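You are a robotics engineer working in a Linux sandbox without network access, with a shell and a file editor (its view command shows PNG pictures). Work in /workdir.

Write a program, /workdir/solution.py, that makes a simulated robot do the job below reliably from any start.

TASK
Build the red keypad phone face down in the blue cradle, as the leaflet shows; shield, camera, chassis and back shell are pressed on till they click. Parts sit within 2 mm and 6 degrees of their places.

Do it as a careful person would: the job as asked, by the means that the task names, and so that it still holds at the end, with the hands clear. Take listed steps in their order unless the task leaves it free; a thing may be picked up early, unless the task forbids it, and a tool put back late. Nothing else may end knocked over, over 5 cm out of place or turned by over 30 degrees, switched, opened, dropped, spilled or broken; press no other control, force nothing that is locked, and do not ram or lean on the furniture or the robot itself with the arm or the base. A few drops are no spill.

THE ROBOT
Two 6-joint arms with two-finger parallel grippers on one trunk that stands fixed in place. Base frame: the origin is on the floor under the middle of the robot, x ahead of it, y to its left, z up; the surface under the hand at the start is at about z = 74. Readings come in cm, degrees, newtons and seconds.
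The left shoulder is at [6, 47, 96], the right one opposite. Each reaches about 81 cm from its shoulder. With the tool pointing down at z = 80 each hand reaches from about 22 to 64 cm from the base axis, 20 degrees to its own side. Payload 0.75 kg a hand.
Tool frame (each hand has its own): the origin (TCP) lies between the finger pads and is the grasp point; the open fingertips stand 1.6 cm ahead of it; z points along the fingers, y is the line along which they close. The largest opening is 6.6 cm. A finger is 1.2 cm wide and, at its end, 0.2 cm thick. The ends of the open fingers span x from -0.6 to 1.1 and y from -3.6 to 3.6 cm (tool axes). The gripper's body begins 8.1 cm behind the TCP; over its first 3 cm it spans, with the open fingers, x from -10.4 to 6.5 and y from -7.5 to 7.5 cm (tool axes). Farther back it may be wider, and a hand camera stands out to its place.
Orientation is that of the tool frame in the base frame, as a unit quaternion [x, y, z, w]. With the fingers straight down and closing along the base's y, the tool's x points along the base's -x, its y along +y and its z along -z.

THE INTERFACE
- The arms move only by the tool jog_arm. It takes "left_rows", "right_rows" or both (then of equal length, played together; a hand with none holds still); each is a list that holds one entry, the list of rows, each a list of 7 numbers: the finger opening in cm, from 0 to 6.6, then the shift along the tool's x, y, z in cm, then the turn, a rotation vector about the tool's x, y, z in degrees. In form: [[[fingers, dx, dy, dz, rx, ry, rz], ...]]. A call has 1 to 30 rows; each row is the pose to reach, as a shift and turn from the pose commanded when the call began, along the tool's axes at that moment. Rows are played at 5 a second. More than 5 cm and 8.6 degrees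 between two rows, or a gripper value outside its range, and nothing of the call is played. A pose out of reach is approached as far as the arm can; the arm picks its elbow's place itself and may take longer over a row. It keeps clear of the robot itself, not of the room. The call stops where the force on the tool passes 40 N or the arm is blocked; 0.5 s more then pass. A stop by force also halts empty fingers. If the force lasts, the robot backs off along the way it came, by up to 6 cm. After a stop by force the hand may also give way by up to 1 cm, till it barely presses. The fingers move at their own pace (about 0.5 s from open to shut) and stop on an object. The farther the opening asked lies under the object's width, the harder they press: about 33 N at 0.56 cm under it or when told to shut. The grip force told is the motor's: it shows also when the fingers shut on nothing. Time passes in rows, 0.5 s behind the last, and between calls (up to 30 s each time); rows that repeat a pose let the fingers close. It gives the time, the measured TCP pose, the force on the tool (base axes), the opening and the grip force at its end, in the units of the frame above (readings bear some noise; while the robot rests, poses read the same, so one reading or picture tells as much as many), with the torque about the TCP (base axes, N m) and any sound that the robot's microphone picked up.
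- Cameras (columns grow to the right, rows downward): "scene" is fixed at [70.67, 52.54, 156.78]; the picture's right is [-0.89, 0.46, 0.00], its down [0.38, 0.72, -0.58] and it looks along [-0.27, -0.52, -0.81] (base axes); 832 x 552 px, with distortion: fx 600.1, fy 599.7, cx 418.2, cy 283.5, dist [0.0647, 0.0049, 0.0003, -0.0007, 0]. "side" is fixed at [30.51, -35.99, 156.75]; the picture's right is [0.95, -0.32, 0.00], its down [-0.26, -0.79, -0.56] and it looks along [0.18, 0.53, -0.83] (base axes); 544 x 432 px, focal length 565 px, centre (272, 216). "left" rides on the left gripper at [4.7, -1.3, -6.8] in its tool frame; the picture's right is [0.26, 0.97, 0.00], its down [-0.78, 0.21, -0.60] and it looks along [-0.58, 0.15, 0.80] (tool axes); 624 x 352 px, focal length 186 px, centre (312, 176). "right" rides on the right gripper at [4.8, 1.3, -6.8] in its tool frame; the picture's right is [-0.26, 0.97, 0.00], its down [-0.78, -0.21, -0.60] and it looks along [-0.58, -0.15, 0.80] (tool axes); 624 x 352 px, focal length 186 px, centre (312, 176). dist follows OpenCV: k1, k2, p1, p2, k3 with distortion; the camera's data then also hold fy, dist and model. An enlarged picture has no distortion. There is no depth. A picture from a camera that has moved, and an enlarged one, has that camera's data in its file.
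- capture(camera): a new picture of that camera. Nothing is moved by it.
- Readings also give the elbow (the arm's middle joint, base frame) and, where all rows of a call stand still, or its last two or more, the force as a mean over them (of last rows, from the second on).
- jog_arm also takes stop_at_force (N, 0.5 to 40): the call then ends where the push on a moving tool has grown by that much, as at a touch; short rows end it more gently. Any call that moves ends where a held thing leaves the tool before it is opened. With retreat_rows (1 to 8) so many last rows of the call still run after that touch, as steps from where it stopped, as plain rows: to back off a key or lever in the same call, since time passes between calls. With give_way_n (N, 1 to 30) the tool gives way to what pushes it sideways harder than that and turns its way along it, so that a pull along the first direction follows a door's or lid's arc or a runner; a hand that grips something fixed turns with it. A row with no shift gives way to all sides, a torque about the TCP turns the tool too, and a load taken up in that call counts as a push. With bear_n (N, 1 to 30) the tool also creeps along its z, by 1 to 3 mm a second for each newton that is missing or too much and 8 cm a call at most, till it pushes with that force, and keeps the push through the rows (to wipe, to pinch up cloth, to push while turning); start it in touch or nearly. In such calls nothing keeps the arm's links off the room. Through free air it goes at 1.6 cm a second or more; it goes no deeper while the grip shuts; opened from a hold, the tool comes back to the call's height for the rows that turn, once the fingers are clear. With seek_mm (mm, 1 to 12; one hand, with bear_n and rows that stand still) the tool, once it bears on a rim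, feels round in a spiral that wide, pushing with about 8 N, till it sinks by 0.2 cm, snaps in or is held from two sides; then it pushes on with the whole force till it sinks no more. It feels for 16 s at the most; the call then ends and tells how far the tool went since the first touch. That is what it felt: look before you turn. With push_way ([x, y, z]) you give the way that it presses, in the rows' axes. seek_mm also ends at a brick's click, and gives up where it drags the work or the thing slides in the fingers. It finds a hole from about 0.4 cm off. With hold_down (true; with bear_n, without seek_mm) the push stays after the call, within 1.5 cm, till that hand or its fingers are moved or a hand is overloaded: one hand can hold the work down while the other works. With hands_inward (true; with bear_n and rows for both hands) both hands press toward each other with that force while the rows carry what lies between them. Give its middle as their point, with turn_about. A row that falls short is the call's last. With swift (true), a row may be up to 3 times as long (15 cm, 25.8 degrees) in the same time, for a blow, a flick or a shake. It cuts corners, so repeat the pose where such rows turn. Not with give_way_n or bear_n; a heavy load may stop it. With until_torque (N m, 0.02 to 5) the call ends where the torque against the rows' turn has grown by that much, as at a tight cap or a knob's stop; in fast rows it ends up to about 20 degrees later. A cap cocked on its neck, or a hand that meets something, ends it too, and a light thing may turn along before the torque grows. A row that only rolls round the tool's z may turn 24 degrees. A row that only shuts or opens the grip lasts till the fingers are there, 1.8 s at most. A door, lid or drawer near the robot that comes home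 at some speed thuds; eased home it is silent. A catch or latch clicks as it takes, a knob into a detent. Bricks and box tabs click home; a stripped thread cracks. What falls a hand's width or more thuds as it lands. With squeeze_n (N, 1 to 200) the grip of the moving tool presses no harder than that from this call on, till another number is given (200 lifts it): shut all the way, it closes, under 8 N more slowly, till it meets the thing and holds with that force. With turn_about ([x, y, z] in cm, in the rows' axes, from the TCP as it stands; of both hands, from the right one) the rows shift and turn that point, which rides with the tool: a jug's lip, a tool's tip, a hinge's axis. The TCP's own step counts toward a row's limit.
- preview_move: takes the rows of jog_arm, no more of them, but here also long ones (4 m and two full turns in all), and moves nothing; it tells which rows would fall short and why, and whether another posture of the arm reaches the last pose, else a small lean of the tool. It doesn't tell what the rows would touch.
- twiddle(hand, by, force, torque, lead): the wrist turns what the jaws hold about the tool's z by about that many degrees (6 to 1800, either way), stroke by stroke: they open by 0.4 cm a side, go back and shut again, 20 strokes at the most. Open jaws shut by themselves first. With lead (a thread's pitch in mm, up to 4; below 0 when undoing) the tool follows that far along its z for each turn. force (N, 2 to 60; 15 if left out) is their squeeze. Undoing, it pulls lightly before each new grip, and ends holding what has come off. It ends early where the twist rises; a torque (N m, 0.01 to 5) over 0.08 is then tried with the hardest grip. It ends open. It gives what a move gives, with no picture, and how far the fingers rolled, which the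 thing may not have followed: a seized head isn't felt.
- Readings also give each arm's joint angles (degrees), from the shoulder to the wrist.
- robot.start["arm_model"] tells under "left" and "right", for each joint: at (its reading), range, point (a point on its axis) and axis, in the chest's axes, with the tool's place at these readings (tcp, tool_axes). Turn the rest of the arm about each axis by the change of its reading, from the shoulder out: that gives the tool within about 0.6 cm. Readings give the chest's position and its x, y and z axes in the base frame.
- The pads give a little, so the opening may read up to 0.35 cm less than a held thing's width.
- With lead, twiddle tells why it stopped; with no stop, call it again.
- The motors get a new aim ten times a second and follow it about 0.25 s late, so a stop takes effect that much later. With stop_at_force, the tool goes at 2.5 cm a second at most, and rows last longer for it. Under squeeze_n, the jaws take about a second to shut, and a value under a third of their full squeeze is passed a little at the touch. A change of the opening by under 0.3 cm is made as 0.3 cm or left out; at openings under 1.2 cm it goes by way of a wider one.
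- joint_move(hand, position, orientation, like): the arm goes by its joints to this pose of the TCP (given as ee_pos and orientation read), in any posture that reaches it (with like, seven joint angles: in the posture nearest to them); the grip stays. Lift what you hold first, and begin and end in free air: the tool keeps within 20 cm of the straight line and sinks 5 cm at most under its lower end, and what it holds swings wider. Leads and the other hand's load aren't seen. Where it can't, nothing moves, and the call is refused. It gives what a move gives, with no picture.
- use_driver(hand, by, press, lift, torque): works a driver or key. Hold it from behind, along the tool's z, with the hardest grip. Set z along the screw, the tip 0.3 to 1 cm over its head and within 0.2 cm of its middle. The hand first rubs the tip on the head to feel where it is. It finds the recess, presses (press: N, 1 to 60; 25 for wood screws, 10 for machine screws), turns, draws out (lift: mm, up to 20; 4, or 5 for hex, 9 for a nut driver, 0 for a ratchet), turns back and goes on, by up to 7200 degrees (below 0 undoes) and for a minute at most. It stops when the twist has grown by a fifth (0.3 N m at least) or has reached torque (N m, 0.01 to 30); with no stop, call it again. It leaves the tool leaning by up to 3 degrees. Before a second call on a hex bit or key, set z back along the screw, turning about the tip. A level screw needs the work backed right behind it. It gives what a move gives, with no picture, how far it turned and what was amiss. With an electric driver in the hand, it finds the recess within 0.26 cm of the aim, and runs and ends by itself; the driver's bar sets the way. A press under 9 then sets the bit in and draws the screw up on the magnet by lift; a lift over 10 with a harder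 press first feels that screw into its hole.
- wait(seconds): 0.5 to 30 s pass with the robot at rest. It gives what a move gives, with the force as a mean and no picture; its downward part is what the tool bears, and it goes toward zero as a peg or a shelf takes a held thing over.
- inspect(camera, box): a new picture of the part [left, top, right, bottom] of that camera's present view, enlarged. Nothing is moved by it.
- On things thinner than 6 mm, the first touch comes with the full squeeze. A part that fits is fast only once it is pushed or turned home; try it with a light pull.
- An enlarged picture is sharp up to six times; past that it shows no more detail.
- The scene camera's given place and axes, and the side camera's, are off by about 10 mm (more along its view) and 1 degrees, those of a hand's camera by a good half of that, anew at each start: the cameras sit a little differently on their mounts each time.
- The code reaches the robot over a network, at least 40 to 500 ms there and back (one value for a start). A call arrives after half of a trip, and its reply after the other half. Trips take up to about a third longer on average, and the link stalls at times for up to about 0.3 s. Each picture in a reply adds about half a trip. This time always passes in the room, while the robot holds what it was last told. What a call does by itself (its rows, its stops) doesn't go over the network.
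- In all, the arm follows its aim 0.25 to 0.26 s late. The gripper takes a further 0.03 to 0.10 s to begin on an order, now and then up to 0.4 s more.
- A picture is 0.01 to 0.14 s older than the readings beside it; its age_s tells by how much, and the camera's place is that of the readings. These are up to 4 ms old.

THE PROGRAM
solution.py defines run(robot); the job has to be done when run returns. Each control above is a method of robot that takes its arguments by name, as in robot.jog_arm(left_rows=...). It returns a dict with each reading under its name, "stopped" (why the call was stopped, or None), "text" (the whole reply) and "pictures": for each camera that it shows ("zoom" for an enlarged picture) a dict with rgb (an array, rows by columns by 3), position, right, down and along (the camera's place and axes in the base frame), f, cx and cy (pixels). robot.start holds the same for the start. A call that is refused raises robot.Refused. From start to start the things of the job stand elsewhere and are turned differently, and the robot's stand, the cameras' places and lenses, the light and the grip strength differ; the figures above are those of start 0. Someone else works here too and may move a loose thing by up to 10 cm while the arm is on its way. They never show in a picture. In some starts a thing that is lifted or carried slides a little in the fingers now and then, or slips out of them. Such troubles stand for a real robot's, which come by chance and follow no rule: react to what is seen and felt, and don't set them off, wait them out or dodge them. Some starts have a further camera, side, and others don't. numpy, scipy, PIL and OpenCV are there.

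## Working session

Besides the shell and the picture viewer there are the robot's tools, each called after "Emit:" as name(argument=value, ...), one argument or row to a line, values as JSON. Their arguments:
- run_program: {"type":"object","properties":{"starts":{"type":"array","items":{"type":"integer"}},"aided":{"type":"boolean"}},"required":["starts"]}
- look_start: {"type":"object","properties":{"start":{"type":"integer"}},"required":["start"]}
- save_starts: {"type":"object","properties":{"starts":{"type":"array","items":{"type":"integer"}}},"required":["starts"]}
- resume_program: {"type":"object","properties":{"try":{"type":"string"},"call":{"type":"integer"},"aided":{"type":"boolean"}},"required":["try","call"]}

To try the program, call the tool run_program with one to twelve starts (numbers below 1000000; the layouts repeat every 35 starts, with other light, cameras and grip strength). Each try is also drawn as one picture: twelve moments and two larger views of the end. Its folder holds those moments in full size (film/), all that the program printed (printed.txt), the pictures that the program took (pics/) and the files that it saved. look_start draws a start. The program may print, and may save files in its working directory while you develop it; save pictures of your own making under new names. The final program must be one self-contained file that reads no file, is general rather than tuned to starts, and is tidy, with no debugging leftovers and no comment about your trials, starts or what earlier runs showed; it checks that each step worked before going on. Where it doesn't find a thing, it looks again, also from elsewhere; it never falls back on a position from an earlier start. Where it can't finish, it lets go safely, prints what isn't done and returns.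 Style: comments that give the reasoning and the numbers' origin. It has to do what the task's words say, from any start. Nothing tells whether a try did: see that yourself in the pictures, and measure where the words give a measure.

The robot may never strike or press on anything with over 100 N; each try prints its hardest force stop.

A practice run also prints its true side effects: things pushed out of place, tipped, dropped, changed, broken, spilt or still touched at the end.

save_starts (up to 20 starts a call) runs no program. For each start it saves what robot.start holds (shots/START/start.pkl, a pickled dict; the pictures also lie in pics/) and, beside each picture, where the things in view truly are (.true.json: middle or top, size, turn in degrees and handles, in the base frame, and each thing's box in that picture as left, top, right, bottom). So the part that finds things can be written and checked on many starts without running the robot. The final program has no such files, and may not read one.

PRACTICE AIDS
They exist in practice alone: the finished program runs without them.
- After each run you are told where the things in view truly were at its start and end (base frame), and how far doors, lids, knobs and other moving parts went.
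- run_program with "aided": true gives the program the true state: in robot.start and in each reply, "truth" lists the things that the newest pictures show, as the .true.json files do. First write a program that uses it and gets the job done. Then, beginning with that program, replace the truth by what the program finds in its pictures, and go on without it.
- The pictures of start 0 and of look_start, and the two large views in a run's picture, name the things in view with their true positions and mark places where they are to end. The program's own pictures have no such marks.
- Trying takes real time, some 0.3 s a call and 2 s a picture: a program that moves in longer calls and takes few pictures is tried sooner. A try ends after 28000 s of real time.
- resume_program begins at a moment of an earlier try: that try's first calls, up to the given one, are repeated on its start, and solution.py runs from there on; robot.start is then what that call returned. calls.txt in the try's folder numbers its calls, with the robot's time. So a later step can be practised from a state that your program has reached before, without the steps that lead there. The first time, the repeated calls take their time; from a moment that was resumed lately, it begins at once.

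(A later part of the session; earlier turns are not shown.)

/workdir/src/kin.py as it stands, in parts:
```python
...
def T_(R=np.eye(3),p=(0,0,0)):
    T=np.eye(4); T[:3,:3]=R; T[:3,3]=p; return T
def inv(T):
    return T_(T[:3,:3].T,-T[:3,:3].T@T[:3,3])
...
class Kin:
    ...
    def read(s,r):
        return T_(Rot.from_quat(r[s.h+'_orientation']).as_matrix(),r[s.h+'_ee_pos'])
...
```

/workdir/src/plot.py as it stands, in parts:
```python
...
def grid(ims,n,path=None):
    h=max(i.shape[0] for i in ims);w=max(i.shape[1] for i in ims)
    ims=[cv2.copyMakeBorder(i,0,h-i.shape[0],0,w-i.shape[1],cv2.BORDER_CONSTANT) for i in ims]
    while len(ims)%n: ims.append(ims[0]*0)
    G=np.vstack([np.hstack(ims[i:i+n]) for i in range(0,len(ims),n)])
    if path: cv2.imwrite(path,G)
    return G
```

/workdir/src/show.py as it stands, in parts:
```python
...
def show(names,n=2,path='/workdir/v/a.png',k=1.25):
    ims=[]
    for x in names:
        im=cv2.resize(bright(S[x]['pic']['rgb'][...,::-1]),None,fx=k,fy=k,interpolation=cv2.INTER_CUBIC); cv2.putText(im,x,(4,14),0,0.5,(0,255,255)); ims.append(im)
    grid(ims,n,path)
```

```bash
cd /workdir && cat src/a_geometry.py src/b_models.py src/c_vision.py
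```

```text
import time

import cv2
import numpy as np
from scipy.spatial.transform import Rotation

# ---------------------------------------------------------------- geometry

UP = np.array([0.0, 0.0, 1.0])
ROUND = np.random.default_rng(0)


def pose(turn=None, place=(0, 0, 0)):
    """A rigid transform as a 4 x 4 matrix."""
    T = np.eye(4)
    if turn is not None:
        T[:3, :3] = turn
    T[:3, 3] = place
    return T


def shift(*place):
    return pose(None, np.ravel(place))


def inverse(T):
    return pose(T[:3, :3].T, -T[:3, :3].T @ T[:3, 3])


def carry(T, points):
    return np.asarray(points, float) @ T[:3, :3].T + T[:3, 3]


def turn(*vector):
    """The rotation matrix of a rotation vector in degrees."""
    return cv2.Rodrigues(np.radians(np.ravel(vector).astype(float)))[0]


def turn_vector(R):
    return Rotation.from_matrix(R).as_rotvec(degrees=True)


def nudged(T, step, about=None):
    """T shifted by step[:3] and turned by step[3:] about a point (its origin if none), in outer axes."""
    about = T[:3, 3] if about is None else about
    R = turn(step[3:])
    return pose(R @ T[:3, :3], about + R @ (T[:3, 3] - about) + step[:3])


def difference(T, base):
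    """The step that nudges base into T."""
    return np.r_[T[:3, 3] - base[:3, 3], turn_vector(T[:3, :3] @ base[:3, :3].T)]


def length(v):
    return np.linalg.norm(v, axis=-1)


def unit(v):
    v = np.asarray(v, float)
    return v / np.maximum(length(v), 1e-12)[..., None]


def angle(a, b):
    return np.degrees(np.arccos(np.clip(np.sum(unit(a) * unit(b), -1), -1, 1)))


def heading(T):
    return np.degrees(np.arctan2(T[1, 0] - T[0, 1], T[0, 0] + T[1, 1]))


def tilt(T):
    return angle(T[:3, 2], UP)


def wrapped(degrees, period=360):
    return (degrees + period / 2) % period - period / 2


class Solid:
    """A convex body between two polygons with matching corners (anticlockwise seen from above)."""

    def __init__(self, low, high, paint, flat=False, trust=1.0):
        low, high = np.asarray(low, float), np.asarray(high, float)
        n = len(low)
        self.paint, self.flat, self.trust = paint, flat, trust
        self.corners = np.vstack([low, high])
        self.middle = self.corners.mean(0)
        self.radius = length(self.corners - self.middle).max()
        ring = np.arange(n)
        after, before = (ring + 1) % n, (ring - 1) % n
        sides = unit(np.cross(high[after] - low, high - low[after]))
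        ends = [unit(np.cross(p - p.mean(0), p[after] - p.mean(0)).sum(0)) for p in (low, high)]
        self.normals = np.vstack([sides, *ends])
        spots = np.vstack([(low + high[after]) / 2, low.mean(0), high.mean(0)])
        self.normals *= np.sign(np.sum(self.normals * (spots - self.middle), 1))[:, None]
        self.offsets = (self.corners @ self.normals.T).max(0)
        # An edge is two corners and its two faces; a flat marking has only its upper outline.
        self.edges = np.c_[ring + n, after + n, ring, np.full(n, n + 1)]
        if not flat:
            self.edges = np.vstack([self.edges, np.c_[ring, after, ring, np.full(n, n)],
                                    np.c_[ring, ring + n, ring, before]])

    def pierce(self, origin, rays):
        """For rays from one point: how far each goes till it enters (inf if it misses), and through which face."""
        rate = rays @ self.normals.T
        with np.errstate(divide="ignore", invalid="ignore"):
            reach = (self.offsets - self.normals @ origin) / rate
        entries = np.where(rate < 0, reach, -np.inf)
        face = entries.argmax(1)
        entry = entries[np.arange(len(rays)), face]
        leave = np.where(rate >= 0, reach, np.inf).min(1)
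        return np.where((entry < leave) & (entry > 0), entry, np.inf), face

    def clearance(self, points):
        """How far the points lie outside (negative inside); somewhat too little near corners."""
        return (points @ self.normals.T - self.offsets).max(-1)


def oblong(x, y, long, wide, corner=0.0):
    """The outline of a rectangle with its middle at x, y and, if wanted, round corners."""
    outline = []
    for k, (sx, sy) in enumerate(((1, 1), (-1, 1), (-1, -1), (1, -1))):
        for a in np.radians(90 * k + (np.linspace(0, 90, 6) if corner else np.zeros(1))):
            outline.append([x + sx * (long / 2 - corner) + corner * np.cos(a),
                            y + sy * (wide / 2 - corner) + corner * np.sin(a)])
    return np.array(outline)


def circle(x, y, across):
    a = np.arange(20) * np.pi / 10
    # Corners 0.8 % beyond the circle put the polygon's sides on it on average.
    return np.c_[x + across * 0.504 * np.cos(a), y + across * 0.504 * np.sin(a)]


def prism(outline, bottom, top, paint, upper=None, **more):
    upper = outline if upper is None else upper
    return Solid(np.c_[outline, np.full(len(outline), bottom)], np.c_[upper, np.full(len(upper), top)], paint, **more)


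def marking(outline, height, paint, **more):
    return prism(outline, height, height + 0.003, paint, flat=True, **more)


class Thing:
    """Solids that move together; pose is in the frame of the scene, which is the cradle's."""

    def __init__(self, name, solids, at=None):
        self.name, self.solids = name, solids
        self.pose = np.eye(4) if at is None else at
        self.corners = np.vstack([s.corners for s in solids])
        self.low, self.high = self.corners.min(0), self.corners.max(0)
        self.middle, self.size = (self.low + self.high) / 2, self.high - self.low
        self.middles = np.array([s.middle for s in solids])
        self.radii = np.array([s.radius for s in solids])
        self.ends = np.vstack([s.corners[s.edges[:, :2]] for s in solids])
        self.edge_normals = np.vstack([s.normals[s.edges[:, 2:]] for s in solids])
        self.edge_solid = np.concatenate([np.full(len(s.edges), k) for k, s in enumerate(solids)])
        # Facets of a round wall meet at 18 degrees: such edges show only as the outline.
        self.smooth = np.sum(self.edge_normals[:, 0] * self.edge_normals[:, 1], 1) > 0.9

    def centre(self):
        return carry(self.pose, self.middle)
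from a_geometry import *
PAINTS = {
 "table": ((150,150,148),0.3), "mat": ((128,150,165),0.3), "blue": ((45,70,135),0.3), "red": ((140,35,32),0.3),
 "green": ((30,90,45),0.3), "grey": ((72,72,74),0.3), "black": ((28,28,30),0.45), "finger": ((38,38,38),0.5),
 "white": ((200,198,190),0.3), "yellow": ((195,170,25),0.3), "gold": ((175,130,35),0.35), "steel": ((150,150,150),0.7),
 "glass": ((65,82,90),0.4), "guide": ((105,108,112),0.5), "key": ((55,55,55),0.4)}
from a_geometry import *
from b_models import *

# ------------------------------------------------------------------ vision


def tones(rgb):
    """Log colours as (brightness, two tints). Exposure and colour cast only add a constant to them,
    and shade changes mainly the first; the tints, which are steadier, count 2.5 times."""
    mix = np.array([[1 / 3, 1 / 3, 1 / 3], [1.25, 0, -1.25], [-0.72, 1.44, -0.72]], np.float32)
    return np.log(np.asarray(rgb, np.float32) + 12) @ mix.T


PAINT_NAMES = list(PAINTS)
PAINT_TONES = tones([PAINTS[name][0] for name in PAINT_NAMES])
PAINT_SLACK = np.array([PAINTS[name][1] for name in PAINT_NAMES])


def shaded(paints, normals):
    """Expected tones of painted faces: the light comes from above, so walls look about 0.7 as bright."""
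    expected = PAINT_TONES[paints].copy()
    expected[..., 0] += 0.35 * (np.clip(normals[..., 2], -0.5, 1) - 1)
    return expected


class Picture:
    def __init__(self, shot):
        self.rgb = shot["rgb"]
        self.f, self.centre = shot["f"], np.array([shot["cx"], shot["cy"]]) - 0.5
        self.size = np.array(self.rgb.shape[1::-1])
        axes = Rotation.from_matrix(np.c_[shot["right"], shot["down"], shot["along"]]).as_matrix()
        self.read_pose = pose(axes, shot["position"])
        self.soft = cv2.GaussianBlur(self.rgb.astype(np.float32), (0, 0), 0.7)

    def pixels(self, points):
        """Where points, given in the camera's frame, show."""
        return self.centre + self.f * points[..., :2] / np.maximum(points[..., 2:], 1e-3)

    def rays(self, pixels):
        return np.c_[(pixels - self.centre) / self.f, np.ones(len(pixels))]

    def inside(self, pixels, border=0):
        return np.all((pixels >= border) & (pixels <= self.size - 1 - border), -1)

    def colours(self, pixels):
        pixels = pixels.astype(np.float32)
        return cv2.remap(self.soft, pixels[..., 0], pixels[..., 1], cv2.INTER_LINEAR, borderMode=cv2.BORDER_REPLICATE)


class Hits:
    """What rays from the camera meet first: depth, thing, solid, paint and the face's normal."""

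    def __init__(self, things, camera, rays):
        n = len(rays)
        self.depth, self.normal = np.full(n, np.inf), np.tile(UP, (n, 1))
        self.thing, self.solid = np.full(n, -1), np.full(n, -1)
        self.paint = np.full(n, PAINT_NAMES.index("table"))
        directions = unit(rays)
        for k, thing in enumerate(things):
            view = inverse(thing.pose) @ camera
            eye, R = view[:3, 3], view[:3, :3]
            middles = (thing.middles - eye) @ R
            # A ray can only hit a solid whose bounding sphere it meets.
            near = (directions @ middles.T) ** 2 >= np.sum(middles ** 2, 1) - thing.radii ** 2
            for j in np.flatnonzero(near.any(0)):
                solid, which = thing.solids[j], np.flatnonzero(near[:, j])
                depth, face = solid.pierce(eye, rays[which] @ R.T)
                first = depth < self.depth[which]
                which = which[first]
                self.depth[which], self.thing[which], self.solid[which] = depth[first], k, j
                self.paint[which] = PAINT_NAMES.index(solid.paint)
                self.normal[which] = solid.normals[face[first]] @ thing.pose[:3, :3].T
        self.tones = shaded(self.paint, self.normal)


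class Edges:
    """Points on the edges that a picture should show, each with the colour step expected across it."""

    def __init__(self, picture, camera, things, used, spacing=6.0, most=500):
        self.picture = picture
        found = [self._spread(things[k], k, camera, spacing, most) for k in used]
        self.thing, self.edge, self.solid, self.along, self.point, self.way = map(np.concatenate, zip(*found))
        self.project(camera, things)
        n = len(self.thing)
        sides = np.vstack([self.pixel + side * self.across for side in (-1.3, 1.3, -3.0, 3.0)])
        hits = Hits(things, camera, picture.rays(sides))
        depth, tone = hits.depth.reshape(4, n), hits.tones.reshape(4, n, 3)
        own = ((hits.thing.reshape(4, n) == self.thing) & (hits.solid.reshape(4, n) == self.solid))[:2]
        margin = 0.05 + 6 * self.seen[:, 2] / picture.f
        in_view = own.any(0) & (depth[:2].min(0) > self.seen[:, 2] - margin)
        self.step = tone[1] - tone[0]
        self.slack = PAINT_SLACK[hits.paint].reshape(4, n)[:2].max(0)
        # Next to another edge the step is smeared: there it counts less.
        crowded = length(tone[2] - tone[0]) + length(tone[3] - tone[1])
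        trust = np.array([things[k].solids[j].trust for k, j in zip(self.thing, self.solid)])
        self.weight = trust * np.clip(length(self.step), 0, 1) * np.where(crowded > 0.5 * length(self.step), 0.3, 1)
        self.keep(in_view & (length(self.step) > 0.2) & (trust > 0))

    def _spread(self, thing, k, camera, spacing, most):
        picture, view = self.picture, inverse(camera) @ thing.pose
        ends = carry(view, thing.ends)
        facing = np.einsum("efi,ei->ef", thing.edge_normals @ view[:3, :3].T, ends[:, 0]) < 0
        shown = np.where(thing.smooth, facing[:, 0] != facing[:, 1], facing.any(1))
        # Cut each edge to the picture's four borders.
        lo, hi = (4 - picture.centre) / picture.f, (picture.size - 5 - picture.centre) / picture.f
        inward = ends @ np.array([[1, 0, -lo[0]], [-1, 0, hi[0]], [0, 1, -lo[1]], [0, -1, hi[1]]]).T
        a, b = inward[:, 0], inward[:, 1]
        cut = a / np.where(a == b, 1e-9, a - b)
        first, last = np.where(a < 0, cut, 0).max(1), np.where(b < 0, cut, 1).min(1)
        shown &= (first < last) & ~((a < 0) & (b < 0)).any(1)
        span = ends[:, 1] - ends[:, 0]
        pixels = length(picture.pixels(ends[:, 0] + last[:, None] * span)
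                        - picture.pixels(ends[:, 0] + first[:, None] * span)) * shown
        total = np.cumsum(pixels)
        # Small things get closer points, so that their short edges have some.
        spacing = max(min(spacing, max(total[-1] / 120, 2.0)), total[-1] / most)
        marks = np.arange(spacing / 2, total[-1], spacing)
        edge = np.searchsorted(total, marks)
        along = last[edge] - (last - first)[edge] * (total[edge] - marks) / pixels[edge]
        way = thing.ends[edge, 1] - thing.ends[edge, 0]
        return np.full(len(edge), k), edge, thing.edge_solid[edge], along, \
            thing.ends[edge, 0] + along[:, None] * way, unit(way)

    def keep(self, which):
        for name, value in vars(self).items():
            if isinstance(value, np.ndarray):
                setattr(self, name, value[which])

    def project(self, camera, things):
        poses = np.array([thing.pose for thing in things])[self.thing]
        self.world = np.einsum("nij,nj->ni", poses[:, :3, :3], self.point) + poses[:, :3, 3]
        self.seen = carry(inverse(camera), self.world)
        self.pixel = self.picture.pixels(self.seen)
        way = np.einsum("nij,nj->ni", poses[:, :3, :3], self.way) @ camera[:3, :3]
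        tangent = unit(self.picture.pixels(self.seen + 0.01 * way) - self.pixel)
        self.across = np.c_[tangent[:, 1], -tangent[:, 0]]
        # Pixels that the edge moves across itself for 1 cm of the point's motion along each scene axis.
        depth = self.seen[:, 2:]
        gain = np.c_[self.across, -np.sum(self.across * self.seen[:, :2], 1, keepdims=True) / depth]
        self.gain = (gain * self.picture.f / depth) @ camera[:3, :3].T

    def leverage(self, about):
        """Pixels across for a nudge (cm and degrees) of the points about a place."""
        return np.c_[self.gain, np.cross(self.world - about, self.gain) * np.pi / 180]

    def likeness(self, step):
        """1 where a colour step is the expected one, 0 where it is absent or another one."""
        expected = np.broadcast_to(self.step[:, None], step.shape).copy()
        slack = self.slack[:, None]
        expected[..., 0] = np.clip(step[..., 0], expected[..., 0] - slack, expected[..., 0] + slack)
        power = np.maximum(np.sum(expected ** 2, -1), 0.04)
        share = np.sum(step * expected, -1) / power
        aside = np.sum((step - share[..., None] * expected) ** 2, -1) / power
        return np.clip(1.8 * share, 0, 1) * np.clip(2.6 - share, 0.15, 1) * np.exp(-3 * aside)

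    def search(self, reach):
        """Candidates for each edge within reach pixels: their offsets and how well they match."""
        offsets = np.arange(-reach - 2, reach + 3)
        line = self.pixel[:, None] + offsets[:, None] * self.across[:, None]
        tangent = np.c_[-self.across[:, 1], self.across[:, 0]][:, None]
        colour = sum(self.picture.colours(line + t * tangent) for t in (-1.2, 0, 1.2)) / 3
        tone = tones(colour)
        match = self.likeness(tone[:, 4:] - tone[:, :-4])
        slope = length(colour[:, 2:] - colour[:, :-2])
        before, here, after = slope[:, :-2], slope[:, 1:-1], slope[:, 2:]
        peak = (here >= before) & (here > after) & self.picture.inside(line[:, 2:-2], 2)
        fine = np.clip((after - before) / (2 * np.maximum(2 * here - before - after, 1e-3)), -0.5, 0.5)
        match = match * peak * np.clip(here / 8, 0, 1)
        best = np.argsort(-match, 1)[:, :4]
        return np.take_along_axis(offsets[2:-2] + fine, best, 1), np.take_along_axis(match, best, 1)
```

```bash
cd /workdir && cat src/kin.py src/show.py src/boot.py; cat /tmp/t.py
```

```text
import numpy as np
from scipy.spatial.transform import Rotation as Rot
np.set_printoptions(precision=3,suppress=True,linewidth=220)
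J6=[0,1,3,4,5,6]
def T_(R=np.eye(3),p=(0,0,0)):
    T=np.eye(4); T[:3,:3]=R; T[:3,3]=p; return T
def inv(T):
    return T_(T[:3,:3].T,-T[:3,:3].T@T[:3,3])
def rot(v):
    return Rot.from_rotvec(v,degrees=True).as_matrix()
def rv(R):
    return Rot.from_matrix(R).as_rotvec(degrees=True)
class Kin:
    def __init__(s,start,h):
        m=start['arm_model'][h]; s.h=h
        s.at=np.array(m['at'])[J6]; s.rng=np.array(m['range'])[J6]
        c=np.array([0,0,96.0])
        s.pt=np.array(m['point'])[J6]+c; s.ax=np.array(m['axis'])[J6]; s.ax/=np.linalg.norm(s.ax,axis=1)[:,None]
        s.T0=T_(Rot.from_matrix(np.array(m['tool_axes']).T).as_matrix(),np.array(m['tcp'])+c)
    def fk(s,q,jac=False):
        T=np.eye(4); A=[];P=[]
        for i in range(6):
            A.append(T[:3,:3]@s.ax[i]); P.append(T[:3,:3]@s.pt[i]+T[:3,3])
            R=rot(s.ax[i]*(q[i]-s.at[i])); T=T@T_(R,s.pt[i]-R@s.pt[i])
        T=T@s.T0
        if not jac: return T
        A=np.array(A);P=np.array(P)
        return T,np.vstack([np.cross(A,T[:3,3]-P).T*np.pi/180,A.T])
    def ik(s,T,q):
        q=np.array(q,float)
        for _ in range(50):
            F,J=s.fk(q,True); e=np.r_[T[:3,3]-F[:3,3],rv(T[:3,:3]@F[:3,:3].T)]
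            if np.abs(e).max()<1e-5: break
            d=np.linalg.solve(J.T@J+1e-5*np.eye(6),J.T@e); q+=d*min(1,15/np.abs(d).max())
        return q
    def read(s,r):
        return T_(Rot.from_quat(r[s.h+'_orientation']).as_matrix(),r[s.h+'_ee_pos'])
    def qread(s,r):
        q0=np.array(r[s.h+'_joint angles'])[J6]; T=s.read(r)
        F,J=s.fk(q0,True); e=np.r_[T[:3,3]-F[:3,3],rv(T[:3,:3]@F[:3,:3].T)]
        W=np.r_[[1/0.01]*3,[1/0.04]*3]
        A=np.vstack([J*W[:,None],np.eye(6)/0.035]); b=np.r_[e*W,np.zeros(6)]
        return q0+np.linalg.lstsq(A,b,rcond=None)[0]
def tool(p,yaw=0,pitch=0):
    # pitch>0: fingertips point to +x (rotated by yaw); flip by yaw 180 with negative pitch
    return T_(rot([0,0,yaw])@rot([0,-pitch,0])@np.diag([-1.,1,-1]),p)
class Arm:
    def __init__(s,robot,h,log):
        s.robot=robot; s.h=h; s.k=Kin(robot.start,h); s.r=robot.start; s.log=log
        s.cmd=s.k.read(s.r); s.qc=s.k.ik(s.cmd,s.k.qread(s.r)); s.g=6.6
    def q(s): return s.k.qread(s.r)
    def rows(s,Ts,g=None,**kw):
        if g is not None: s.g=g
        rows=[]
        for T in Ts:
            D=inv(s.cmd)@T; rows.append([float(s.g),*map(float,D[:3,3]),*map(float,rv(D[:3,:3]))])
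        s.r=s.robot.jog_arm(**{s.h+'_rows':[rows]},**kw); s.cmd=Ts[-1]
        for T in Ts: s.qc=s.k.ik(T,s.qc)
        s.log.append(dict(h=s.h,qc=s.qc.copy(),q=s.q(),r={k:v for k,v in s.r.items() if k!='pictures'},cmd=s.cmd))
        return s.r
    def goto(s,T,g=None,hold=0,step=3,**kw):
        d=rv(T[:3,:3]@s.cmd[:3,:3].T); dp=T[:3,3]-s.cmd[:3,3]
        n=int(max(1,np.ceil(np.linalg.norm(dp)/step),np.ceil(np.linalg.norm(d)/7.5)))
        Ts=[T_(rot(d*(i+1)/n)@s.cmd[:3,:3],s.cmd[:3,3]+dp*(i+1)/n) for i in range(n)]+[T]*hold
        for i in range(0,len(Ts),30): s.rows(Ts[i:i+30],g,**kw)
        return s.r
    def goq(s,q,hold=0,**kw): return s.goto(s.k.fk(q),hold=hold,**kw)
    def jm(s,T,like=None):
        kw={} if like is None else dict(like=[float(x) for x in np.insert(like,2,0)])
        s.r=s.robot.joint_move(hand=s.h,position=T[:3,3].tolist(),orientation=Rot.from_matrix(T[:3,:3]).as_quat().tolist(),**kw)
        s.cmd=T; s.qc=s.k.ik(T,s.q())
        s.log.append(dict(h=s.h,qc=s.qc.copy(),q=s.q(),r={k:v for k,v in s.r.items() if k!='pictures'},cmd=s.cmd))
        return s.r
import pickle,cv2,numpy as np
from plot import grid
S={}
for h in 'lrf':
    for s in pickle.load(open(f'/workdir/data/model_{h}.pkl','rb')): S[h+':'+s['name']]=s
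def bright(im,g=0.7): return (255*(im/255.)**g).astype(np.uint8)
def show(names,n=2,path='/workdir/v/a.png',k=1.25):
    ims=[]
    for x in names:
        im=cv2.resize(bright(S[x]['pic']['rgb'][...,::-1]),None,fx=k,fy=k,interpolation=cv2.INTER_CUBIC); cv2.putText(im,x,(4,14),0,0.5,(0,255,255)); ims.append(im)
    grid(ims,n,path)
# dev: bundle adjustment helpers
from c_vision import *
np.set_printoptions(precision=3,suppress=True,linewidth=200)
def overlay(pic,E,off=None,w=None,k=1.5):
    im=cv2.resize((255*(pic.rgb[...,::-1]/255.)**0.7).astype(np.uint8),None,fx=k,fy=k,interpolation=cv2.INTER_CUBIC)
    for i,p in enumerate(E.pixel):
        c=(0,255,0) if w is None or w[i]>0.5 else (255,0,255)
        cv2.circle(im,tuple(int(16*((x+0.5)*k-0.5)) for x in p),16,c,-1,cv2.LINE_AA,4)
    return im
def coarse(pic,cam,things,used,sig,rounds=7,n=700):
    about=cam[:3,3]
    E=Edges(pic,cam,things,used,spacing=8,most=150); R=45
    off,m=E.search(R); 
    offsets=np.arange(-R-2,R+3); line=E.pixel[:,None]+offsets[:,None]*E.across[:,None]
    t=tones(pic.colours(line)); prof=(E.likeness(t[:,4:]-t[:,:-4])*E.weight[:,None]).astype(np.float32)
    J=-E.leverage(about); mu=np.zeros(6); C=np.diag(np.array(sig,float)**2)
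    for r in range(rounds):
        s=max(0.8,0.4*np.sqrt(np.mean(np.sum((J@C)*J,1))))
        P=cv2.GaussianBlur(prof,(int(s*3)*2+1,1),s)
        X=ROUND.multivariate_normal(mu,C,n); idx=np.clip(np.rint(X@J.T).astype(int)+R,0,2*R)
        sc=P[np.arange(len(J)),idx].sum(1); b=X[np.argsort(-sc)[:n//12]]; mu=b.mean(0); C=np.cov(b.T)*1.3+1e-9*np.eye(6)
    return nudged(cam,mu,about)
def assign(off,m,pred,s):
    w=m*np.exp(-0.5*((off-pred[:,None])/s)**2); tot=w.sum(1)
    return (w*off).sum(1)/np.maximum(tot,1e-9),tot/(tot+0.15)
def fitcam(pics,cam,things,used,reach=(12,6,3)):
    for R in reach:
        Es=[Edges(p,cam,things,used) for p in pics]; about=cam[:3,3]
        J=np.vstack([-E.leverage(about) for E in Es]); S=[E.search(R) for E in Es]
        off=np.vstack([s[0] for s in S]); m=np.vstack([s[1] for s in S]); W=np.concatenate([E.weight for E in Es]); d=np.zeros(6)
        for s in np.geomspace(R/2,0.9,6):
            t,w=assign(off,m,J@d,s); ww=w*W
            d=np.linalg.solve((J*ww[:,None]).T@J+np.diag([1,1,1,.1,.1,.1]),J.T@(ww*t))
        cam=nudged(cam,d,about)
    return cam,(ww.sum()/W.sum(),np.sqrt(np.sum(ww*(t-J@d)**2)/ww.sum()))
def rectify(pic,cam,x0,x1,y0,y1,z,ppc):
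    # picture up = +x, left = +y
    X=x1-(np.arange(int((x1-x0)*ppc))+.5)/ppc; Y=y1-(np.arange(int((y1-y0)*ppc))+.5)/ppc
    P=np.stack([*np.meshgrid(X,Y,indexing='ij'),np.full((len(X),len(Y)),z)],-1)
    px=pic.pixels(carry(inverse(cam),P)).astype(np.float32)
    return cv2.remap((255*(pic.rgb[...,::-1]/255.)**0.7).astype(np.uint8),px[...,0],px[...,1],cv2.INTER_CUBIC),pic.inside(px,2)
def ruled(im,x0,x1,y0,y1,ppc,step=1):
    im=im.copy()
    for x in np.arange(np.ceil(x0/step)*step,x1,step):
        v=int((x1-x)*ppc); cv2.putText(im,f'{x:g}',(0,v+4),0,0.4,(0,255,255))
        for y in np.arange(np.ceil(y0/step)*step,y1,step):
            cv2.drawMarker(im,(int((y1-y)*ppc),v),(0,255,255),cv2.MARKER_CROSS,5)
    for y in np.arange(np.ceil(y0/step)*step,y1,step): cv2.putText(im,f'{y:g}',(int((y1-y)*ppc)-8,12),0,0.4,(0,255,255))
    return im
import sys; sys.path.insert(0,'/workdir/src')
from boot import *; from show import S; from plot import grid
import pickle
def B(n,x,y,l,w,h,paint,r=0,z0=0): return Thing(n,[prism(oblong(0,0,l,w,r),z0,h,paint)],shift(x,y,75.1))
# frame: base frame shifted so that cradle y=0
L=[B('housing',53,10,12.4,5.4,.4,'red',.7),B('chassis',53,19,12.4,5.4,.95,'grey',.7),B('display',40.3,26.5,5,4,.4,'steel'),B('keypad',40.5,10,4.2,4.4,.6,'white',z0=.3),
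   B('board',53,-10,11.4,4.7,.12,'green'),B('shell',53,-19,12.4,5.4,.8,'red',.7),B('battery',40.5,-24.2,5.4,3.6,.6,'yellow'),Thing('mat',[prism(oblong(47,0,30,70),74,74.4,'mat',trust=0)])]
ims=[];cams={}
for k in ['l:cradle_0_full','l:housing_0_full','l:lamp_0_full','l:chassis_0_full','r:cradle_0_full','r:board_0_full','r:mic_0_full','r:shell_0_full']:
    p=Picture(S[k]['pic']); c0=shift(0,-12 if k[0]=='l' else 3,0)@p.read_pose; t=time.time()
    c=coarse(p,c0,L,range(7),[.6,.6,.6,2.5,2.5,2.5]); t1=time.time(); c,q=fitcam([p],c,L,range(7))
    print(k,difference(c,c0),q,t1-t,time.time()-t1); ims.append(overlay(p,Edges(p,c,L,range(7)),k=1)); cams[k]=c
grid(ims,2,'/workdir/v/a.png'); pickle.dump(cams,open('/tmp/cams.pkl','wb'))
```

View /workdir/start0/pics/000_scene.png

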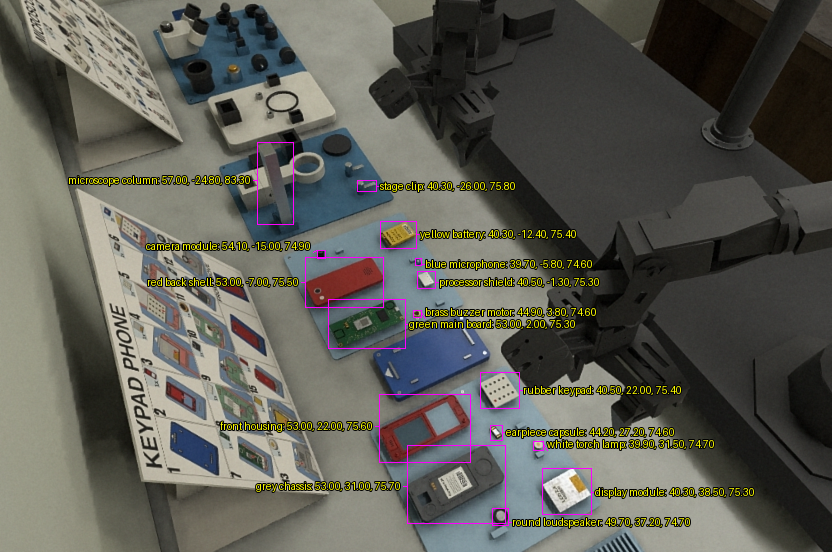

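```bash
cd /workdir/src && python -c "
from show import *
show(['l:cradle_0_full','l:cradle_1_full','r:cradle_0_full','r:cradle_1_full','r:board_0_full','l:housing_0_full'],k=1.25)
print([k for k in S if k[0]!='f'])
"; cat ../shots/0/pics/000_scene.true.json | head -c 1500
```

```text
['l:cradle_0_full', 'l:cradle_0_all', 'l:cradle_0_0', 'l:cradle_0_1', 'l:cradle_0_2', 'l:housing_0_full', 'l:housing_0_all', 'l:housing_0_0', 'l:housing_0_1', 'l:housing_0_2', 'l:chassis_0_full', 'l:chassis_0_all', 'l:chassis_0_0', 'l:chassis_0_1', 'l:chassis_0_2', 'l:speaker_0_full', 'l:speaker_0_1', 'l:display_0_full', 'l:display_0_1', 'l:lamp_0_full', 'l:lamp_0_1', 'l:ear_0_full', 'l:ear_0_1', 'l:keypad_0_full', 'l:keypad_0_1', 'l:cradle_1_full', 'l:cradle_1_all', 'l:cradle_1_0', 'l:cradle_1_1', 'l:cradle_1_2', 'l:housing_1_full', 'l:housing_1_all', 'l:housing_1_0', 'l:housing_1_1', 'l:housing_1_2', 'l:chassis_1_full', 'l:chassis_1_all', 'l:chassis_1_0', 'l:chassis_1_1', 'l:chassis_1_2', 'l:speaker_1_full', 'l:speaker_1_1', 'l:display_1_full', 'l:display_1_1', 'l:lamp_1_full', 'l:lamp_1_1', 'l:ear_1_full', 'l:ear_1_1', 'l:keypad_1_full', 'l:keypad_1_1', 'l:cradle_2_full', 'l:cradle_2_all', 'l:cradle_2_0', 'l:cradle_2_1', 'l:cradle_2_2', 'l:housing_2_full', 'l:housing_2_all', 'l:housing_2_0', 'l:housing_2_1', 'l:housing_2_2', 'l:chassis_2_full', 'l:chassis_2_all', 'l:chassis_2_0', 'l:chassis_2_1', 'l:chassis_2_2', 'l:speaker_2_full', 'l:speaker_2_1', 'l:display_2_full', 'l:display_2_1', 'l:lamp_2_full', 'l:lamp_2_1', 'l:ear_2_full', 'l:ear_2_1', 'l:keypad_2_full', 'l:keypad_2_1', 'r:cradle_0_full', 'r:cradle_0_all', 'r:cradle_0_0', 'r:cradle_0_1', 'r:cradle_0_2', 'r:board_0_full', 'r:board_0_all', 'r:board_0_0', 'r:board_0_1', 'r:board_0_2', 'r:shell_0_full', 'r:shell_0_all', 'r:shell_0_0',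 'r:shell_0_1', 'r:shell_0_2', 'r:camera_0_full', 'r:camera_0_1', 'r:battery_0_full', 'r:battery_0_1', 'r:mic_0_full', 'r:mic_0_1', 'r:shield_0_full', 'r:shield_0_1', 'r:buzzer_0_full', 'r:buzzer_0_1', 'r:cradle_1_full', 'r:cradle_1_all', 'r:cradle_1_0', 'r:cradle_1_1', 'r:cradle_1_2', 'r:board_1_full', 'r:board_1_all', 'r:board_1_0', 'r:board_1_1', 'r:board_1_2', 'r:shell_1_full', 'r:shell_1_all', 'r:shell_1_0', 'r:shell_1_1', 'r:shell_1_2', 'r:camera_1_full', 'r:camera_1_1', 'r:battery_1_full', 'r:battery_1_1', 'r:mic_1_full', 'r:mic_1_1', 'r:shield_1_full', 'r:shield_1_1', 'r:buzzer_1_full', 'r:buzzer_1_1', 'r:cradle_2_full', 'r:cradle_2_all', 'r:cradle_2_0', 'r:cradle_2_1', 'r:cradle_2_2', 'r:board_2_full', 'r:board_2_all', 'r:board_2_0', 'r:board_2_1', 'r:board_2_2', 'r:shell_2_full', 'r:shell_2_all', 'r:shell_2_0', 'r:shell_2_1', 'r:shell_2_2', 'r:camera_2_full', 'r:camera_2_1', 'r:battery_2_full', 'r:battery_2_1', 'r:mic_2_full', 'r:mic_2_1', 'r:shield_2_full', 'r:shield_2_1', 'r:buzzer_2_full', 'r:buzzer_2_1']
{"time_s": 0.0, "things": [{"name": "front housing", "centre": [53.0, 22.0, 75.6], "size": [5.4, 12.4, 1.0], "yaw": -90.0, "tilt": 0, "foot_top_z": [75.1, 76.1], "box": [379, 394, 470, 462]}, {"name": "display module", "centre": [40.3, 38.5, 75.3], "size": [4.0, 5.0, 0.4], "yaw": -90.0, "tilt": 0, "foot_top_z": [75.1, 75.5], "box": [542, 468, 591, 514]}, {"name": "rubber keypad", "centre": [40.5, 22.0, 75.4], "size": [4.4, 4.2, 0.6], "yaw": -90.0, "tilt": 0, "foot_top_z": [75.1, 75.7], "box": [480, 372, 519, 408]}, {"name": "earpiece capsule", "centre": [44.2, 27.2, 74.6], "size": [1.8, 0.9, 0.4], "yaw": -84.0, "tilt": 0, "foot_top_z": [74.4, 74.8], "box": [490, 425, 502, 440]}, {"name": "blue microphone", "centre": [39.7, -5.8, 74.6], "size": [1.2, 0.7, 0.4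], "yaw": -101.0, "tilt": 0, "foot_top_z": [74.4, 74.8], "box": [415, 258, 421, 265]}, {"name": "green main board", "centre": [53.0, 2.0, 75.3], "size": [4.7, 11.4, 0.5], "yaw": -90.0, "tilt": 0, "foot_top_z": [75.1, 75.6], "box": [328, 299, 405, 348]}, {"name": "brass buzzer motor", "centre": [44.9, 3.8, 74.6], "size": [1.2, 1.2, 0.4], "yaw": -85.0, "tilt": 0, "foot_top_z": [74.4, 74.8], "box": [413, 310, 421, 317]}, {"name": "round loudspeaker", "centre": [49.7, 37.2, 74.7], "size": [2.0, 2.0, 0.5], "yaw": -84.0, "tilt": 0, "foot_top_z": [74.4, 74.9], "box": [492, 508, 508, 525]}, {"name": "white torch lamp", "centre": [39.9, 31.5, 74.7], "size": [1.2, 1.2, 0.6], "yaw": -92.0, "tilt": 0, "foot_top_z": [74.4, 74.9], "box"
```

View /workdir/v/a.png

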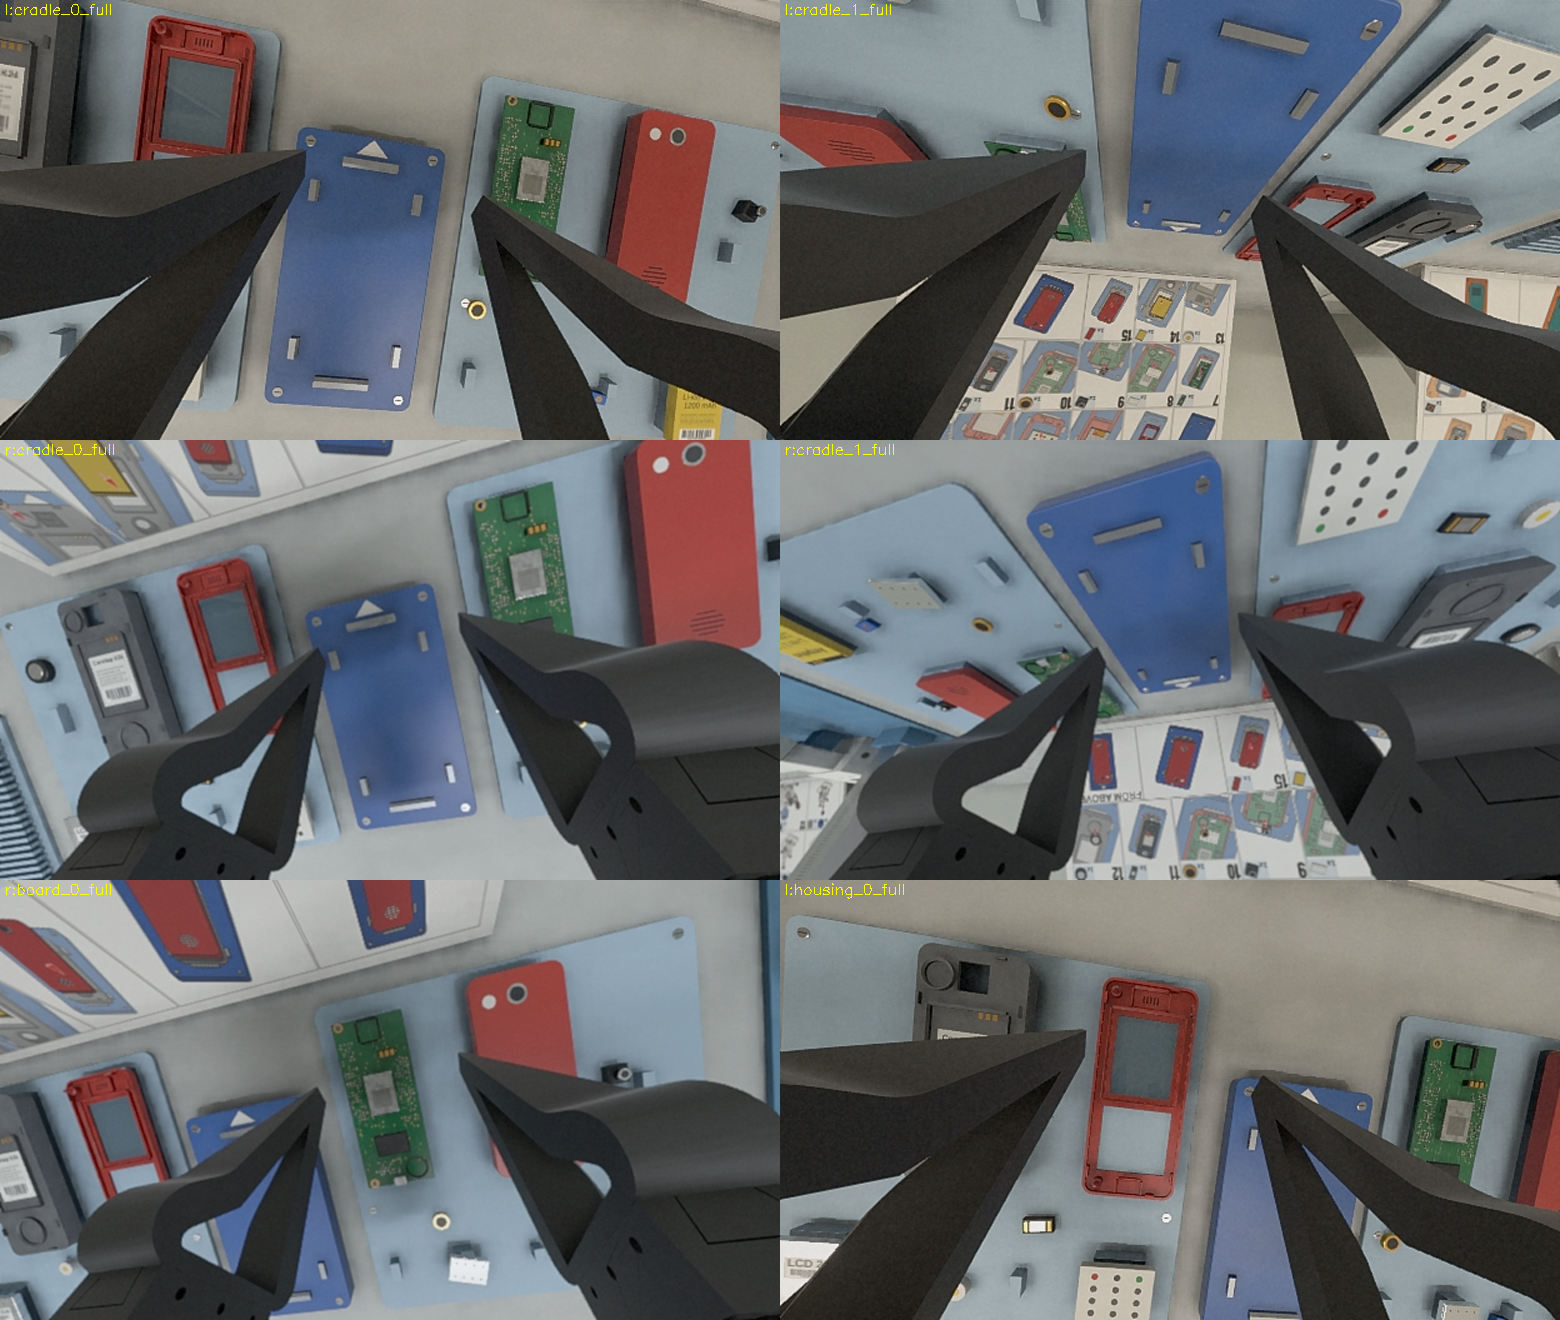

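```bash
cd /workdir/src && cat > /tmp/t2.py <<'E'
import sys; sys.path.insert(0,'/workdir/src')
from kin import *; import pickle,cv2
from plot import grid
ims=[]
for s in range(35):
    st=pickle.load(open(f'/workdir/shots/{s}/start.pkl','rb'))
    o=[]
    for h in ('left','right'):
        T=Kin(st,h).read(st); p=st['pictures'][h]
        C=inv(T)@T_(np.c_[p['right'],p['down'],p['along']],p['position'])
        o.append(f"{np.round(C[:3,3],1)} al {np.round(C[:3,2],2)} rt {np.round(C[:3,0],2)} f{p['f']:.0f} {p['rgb'].shape[1::-1]} {[k for k in p if k in('dist','model')]}")
        if h=='left' and s<24: ims.append(cv2.putText(cv2.resize((255*(p['rgb'][...,::-1]/255.)**0.7).astype(np.uint8),(390,220)),str(s),(4,14),0,.5,(0,255,255)))
    print(s,' | '.join(o))
grid(ims,4,'/workdir/v/a.png')
E
python /tmp/t2.py
```

```text
0 [ 4.8 -1.2 -6.7] al [-0.58  0.15  0.8 ] rt [ 0.26  0.97 -0.  ] f186 (624, 352) [] | [ 4.8  1.3 -6.9] al [-0.58 -0.15  0.8 ] rt [-0.26  0.97 -0.  ] f186 (624, 352) []
1 [ 4.8 -1.3 -6.7] al [-0.58  0.15  0.8 ] rt [ 0.25  0.97 -0.  ] f186 (624, 352) [] | [ 4.6  1.2 -6.6] al [-0.58 -0.15  0.8 ] rt [-0.26  0.97  0.  ] f186 (624, 352) []
2 [ 4.8 -1.3 -6.6] al [-0.58  0.15  0.8 ] rt [0.26 0.97 0.  ] f186 (624, 352) [] | [ 4.7  1.3 -6.9] al [-0.58 -0.15  0.8 ] rt [-0.26  0.97 -0.  ] f186 (624, 352) []
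3 [ 4.8 -1.3 -6.7] al [-0.58  0.15  0.8 ] rt [0.25 0.97 0.  ] f186 (624, 352) [] | [ 4.8  1.2 -6.8] al [-0.58 -0.15  0.8 ] rt [-0.26  0.97  0.  ] f186 (624, 352) []
4 [ 4.8 -1.2 -6.7] al [-0.58  0.15  0.8 ] rt [0.26 0.97 0.  ] f186 (624, 352) [] | [ 4.8  1.3 -6.9] al [-0.58 -0.15  0.8 ] rt [-0.26  0.97  0.  ] f186 (624, 352) []
5 [ 4.7 -1.3 -6.7] al [-0.58  0.15  0.8 ] rt [0.26 0.97 0.  ] f186 (624, 352) [] | [ 4.8  1.2 -6.9] al [-0.58 -0.15  0.8 ] rt [-0.26  0.97  0.  ] f186 (624, 352) []
6 [ 4.8 -1.3 -6.7] al [-0.58  0.15  0.8 ] rt [ 0.26  0.97 -0.  ] f186 (624, 352) [] | [ 4.8  1.3 -6.9] al [-0.58 -0.15  0.8 ] rt [-0.26  0.97 -0.  ] f186 (624, 352) []
7 [ 4.7 -1.3 -6.7] al [-0.58  0.15  0.8 ] rt [ 0.26  0.97 -0.  ] f186 (624, 352) [] | [ 4.7  1.3 -6.8] al [-0.58 -0.15  0.8 ] rt [-0.26  0.97 -0.  ] f186 (624, 352) []
8 [ 4.8 -1.3 -6.7] al [-0.58  0.15  0.8 ] rt [ 0.26  0.97 -0.  ] f186 (624, 352) [] | [ 4.8  1.2 -6.8] al [-0.58 -0.15  0.8 ] rt [-0.26  0.97 -0.  ] f186 (624, 352) []
9 [ 4.7 -1.2 -6.7] al [-0.58  0.15  0.8 ] rt [0.26 0.97 0.  ] f186 (624, 352) [] | [ 4.7  1.3 -6.9] al [-0.58 -0.15  0.8 ] rt [-0.26  0.97  0.  ] f186 (624, 352) []
10 [ 4.7 -1.3 -6.7] al [-0.58  0.15  0.8 ] rt [ 0.26  0.97 -0.  ] f186 (624, 352) [] | [ 4.7  1.3 -6.9] al [-0.58 -0.15  0.8 ] rt [-0.26  0.97 -0.  ] f186 (624, 352) []
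11 [ 4.7 -1.3 -6.7] al [-0.58  0.15  0.8 ] rt [ 0.26  0.97 -0.  ] f186 (624, 352) [] | [ 4.7  1.3 -6.9] al [-0.58 -0.15  0.8 ] rt [-0.26  0.97  0.  ] f186 (624, 352) []
12 [ 4.8 -1.2 -6.7] al [-0.58  0.15  0.8 ] rt [0.26 0.97 0.  ] f186 (624, 352) [] | [ 4.7  1.3 -6.8] al [-0.58 -0.15  0.8 ] rt [-0.25  0.97  0.  ] f186 (624, 352) []
13 [ 4.7 -1.3 -6.7] al [-0.58  0.15  0.8 ] rt [ 0.26  0.97 -0.  ] f186 (624, 352) [] | [ 4.7  1.2 -6.9] al [-0.58 -0.15  0.8 ] rt [-0.25  0.97 -0.  ] f186 (624, 352) []
14 [ 4.7 -1.2 -6.7] al [-0.58  0.15  0.8 ] rt [0.26 0.97 0.  ] f186 (624, 352) [] | [ 4.7  1.3 -6.9] al [-0.58 -0.15  0.8 ] rt [-0.26  0.97  0.  ] f186 (624, 352) []
15 [ 4.8 -1.3 -6.7] al [-0.58  0.15  0.8 ] rt [ 0.25  0.97 -0.  ] f186 (624, 352) [] | [ 4.8  1.3 -6.8] al [-0.58 -0.15  0.8 ] rt [-0.26  0.97 -0.  ] f186 (624, 352) []
16 [ 4.7 -1.3 -6.7] al [-0.58  0.15  0.8 ] rt [0.26 0.97 0.  ] f186 (624, 352) [] | [ 4.8  1.2 -6.9] al [-0.57 -0.16  0.8 ] rt [-0.26  0.97  0.  ] f186 (624, 352) []
17 [ 4.7 -1.3 -6.7] al [-0.58  0.15  0.8 ] rt [ 0.26  0.97 -0.  ] f186 (624, 352) [] | [ 4.7  1.2 -6.8] al [-0.58 -0.15  0.8 ] rt [-0.26  0.97  0.  ] f186 (624, 352) []
18 [ 4.7 -1.3 -6.7] al [-0.58  0.15  0.8 ] rt [ 0.26  0.97 -0.  ] f186 (624, 352) [] | [ 4.7  1.3 -6.9] al [-0.58 -0.15  0.8 ] rt [-0.26  0.97  0.  ] f186 (624, 352) []
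19 [ 4.7 -1.3 -6.7] al [-0.58  0.15  0.8 ] rt [ 0.26  0.97 -0.  ] f186 (624, 352) [] | [ 4.7  1.2 -6.9] al [-0.58 -0.15  0.8 ] rt [-0.26  0.97 -0.  ] f186 (624, 352) []
20 [ 4.7 -1.2 -6.7] al [-0.58  0.15  0.8 ] rt [ 0.25  0.97 -0.  ] f186 (624, 352) [] | [ 4.7  1.3 -6.9] al [-0.57 -0.15  0.8 ] rt [-0.26  0.97  0.  ] f186 (624, 352) []
21 [ 4.8 -1.3 -6.7] al [-0.58  0.15  0.8 ] rt [ 0.26  0.97 -0.  ] f186 (624, 352) [] | [ 4.7  1.2 -6.9] al [-0.58 -0.15  0.8 ] rt [-0.26  0.97  0.  ] f186 (624, 352) []
22 [ 4.8 -1.3 -6.7] al [-0.58  0.15  0.8 ] rt [0.26 0.97 0.  ] f186 (624, 352) [] | [ 4.8  1.2 -6.9] al [-0.58 -0.15  0.8 ] rt [-0.26  0.97  0.  ] f186 (624, 352) []
23 [ 4.7 -1.2 -6.7] al [-0.58  0.15  0.8 ] rt [ 0.26  0.97 -0.  ] f186 (624, 352) [] | [ 4.7  1.3 -6.9] al [-0.58 -0.15  0.8 ] rt [-0.26  0.97  0.  ] f186 (624, 352) []
24 [ 4.7 -1.3 -6.7] al [-0.58  0.15  0.8 ] rt [0.26 0.97 0.  ] f186 (624, 352) [] | [ 4.7  1.2 -6.9] al [-0.58 -0.15  0.8 ] rt [-0.26  0.97  0.  ] f186 (624, 352) []
25 [ 4.7 -1.3 -6.7] al [-0.58  0.15  0.8 ] rt [ 0.26  0.97 -0.  ] f186 (624, 352) [] | [ 4.8  1.2 -6.9] al [-0.58 -0.15  0.8 ] rt [-0.26  0.97 -0.  ] f186 (624, 352) []
26 [ 4.8 -1.3 -6.7] al [-0.58  0.15  0.8 ] rt [ 0.26  0.97 -0.  ] f186 (624, 352) [] | [ 4.7  1.2 -6.9] al [-0.58 -0.15  0.8 ] rt [-0.26  0.97  0.  ] f186 (624, 352) []
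27 [ 4.8 -1.2 -6.7] al [-0.58  0.16  0.8 ] rt [ 0.26  0.97 -0.  ] f186 (624, 352) [] | [ 4.8  1.3 -6.9] al [-0.58 -0.15  0.8 ] rt [-0.26  0.97 -0.  ] f186 (624, 352) []
28 [ 4.8 -1.3 -6.7] al [-0.58  0.15  0.8 ] rt [0.26 0.97 0.  ] f186 (624, 352) [] | [ 4.8  1.2 -6.8] al [-0.58 -0.15  0.8 ] rt [-0.26  0.97  0.  ] f186 (624, 352) []
29 [ 4.7 -1.2 -6.7] al [-0.58  0.15  0.8 ] rt [0.26 0.97 0.  ] f186 (624, 352) [] | [ 4.7  1.3 -6.9] al [-0.58 -0.15  0.8 ] rt [-0.26  0.97  0.  ] f186 (624, 352) []
30 [ 4.7 -1.3 -6.7] al [-0.57  0.16  0.8 ] rt [ 0.26  0.97 -0.  ] f186 (624, 352) [] | [ 4.7  1.2 -6.9] al [-0.58 -0.15  0.8 ] rt [-0.25  0.97 -0.  ] f186 (624, 352) []
31 [ 4.8 -1.2 -6.7] al [-0.58  0.15  0.8 ] rt [ 0.26  0.97 -0.  ] f186 (624, 352) [] | [ 4.8  1.4 -6.9] al [-0.58 -0.15  0.8 ] rt [-0.25  0.97  0.  ] f186 (624, 352) []
32 [ 4.8 -1.3 -6.7] al [-0.58  0.15  0.8 ] rt [ 0.25  0.97 -0.  ] f186 (624, 352) [] | [ 4.8  1.3 -6.9] al [-0.58 -0.15  0.8 ] rt [-0.26  0.97  0.  ] f186 (624, 352) []
33 [ 4.8 -1.2 -6.7] al [-0.58  0.16  0.8 ] rt [ 0.26  0.97 -0.  ] f186 (624, 352) [] | [ 4.8  1.3 -6.9] al [-0.58 -0.15  0.8 ] rt [-0.26  0.97 -0.  ] f186 (624, 352) []
34 [ 4.7 -1.3 -6.7] al [-0.58  0.15  0.8 ] rt [ 0.25  0.97 -0.  ] f186 (624, 352) [] | [ 4.8  1.2 -6.9] al [-0.58 -0.15  0.8 ] rt [-0.26  0.97  0.  ] f186 (624, 352) []
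```

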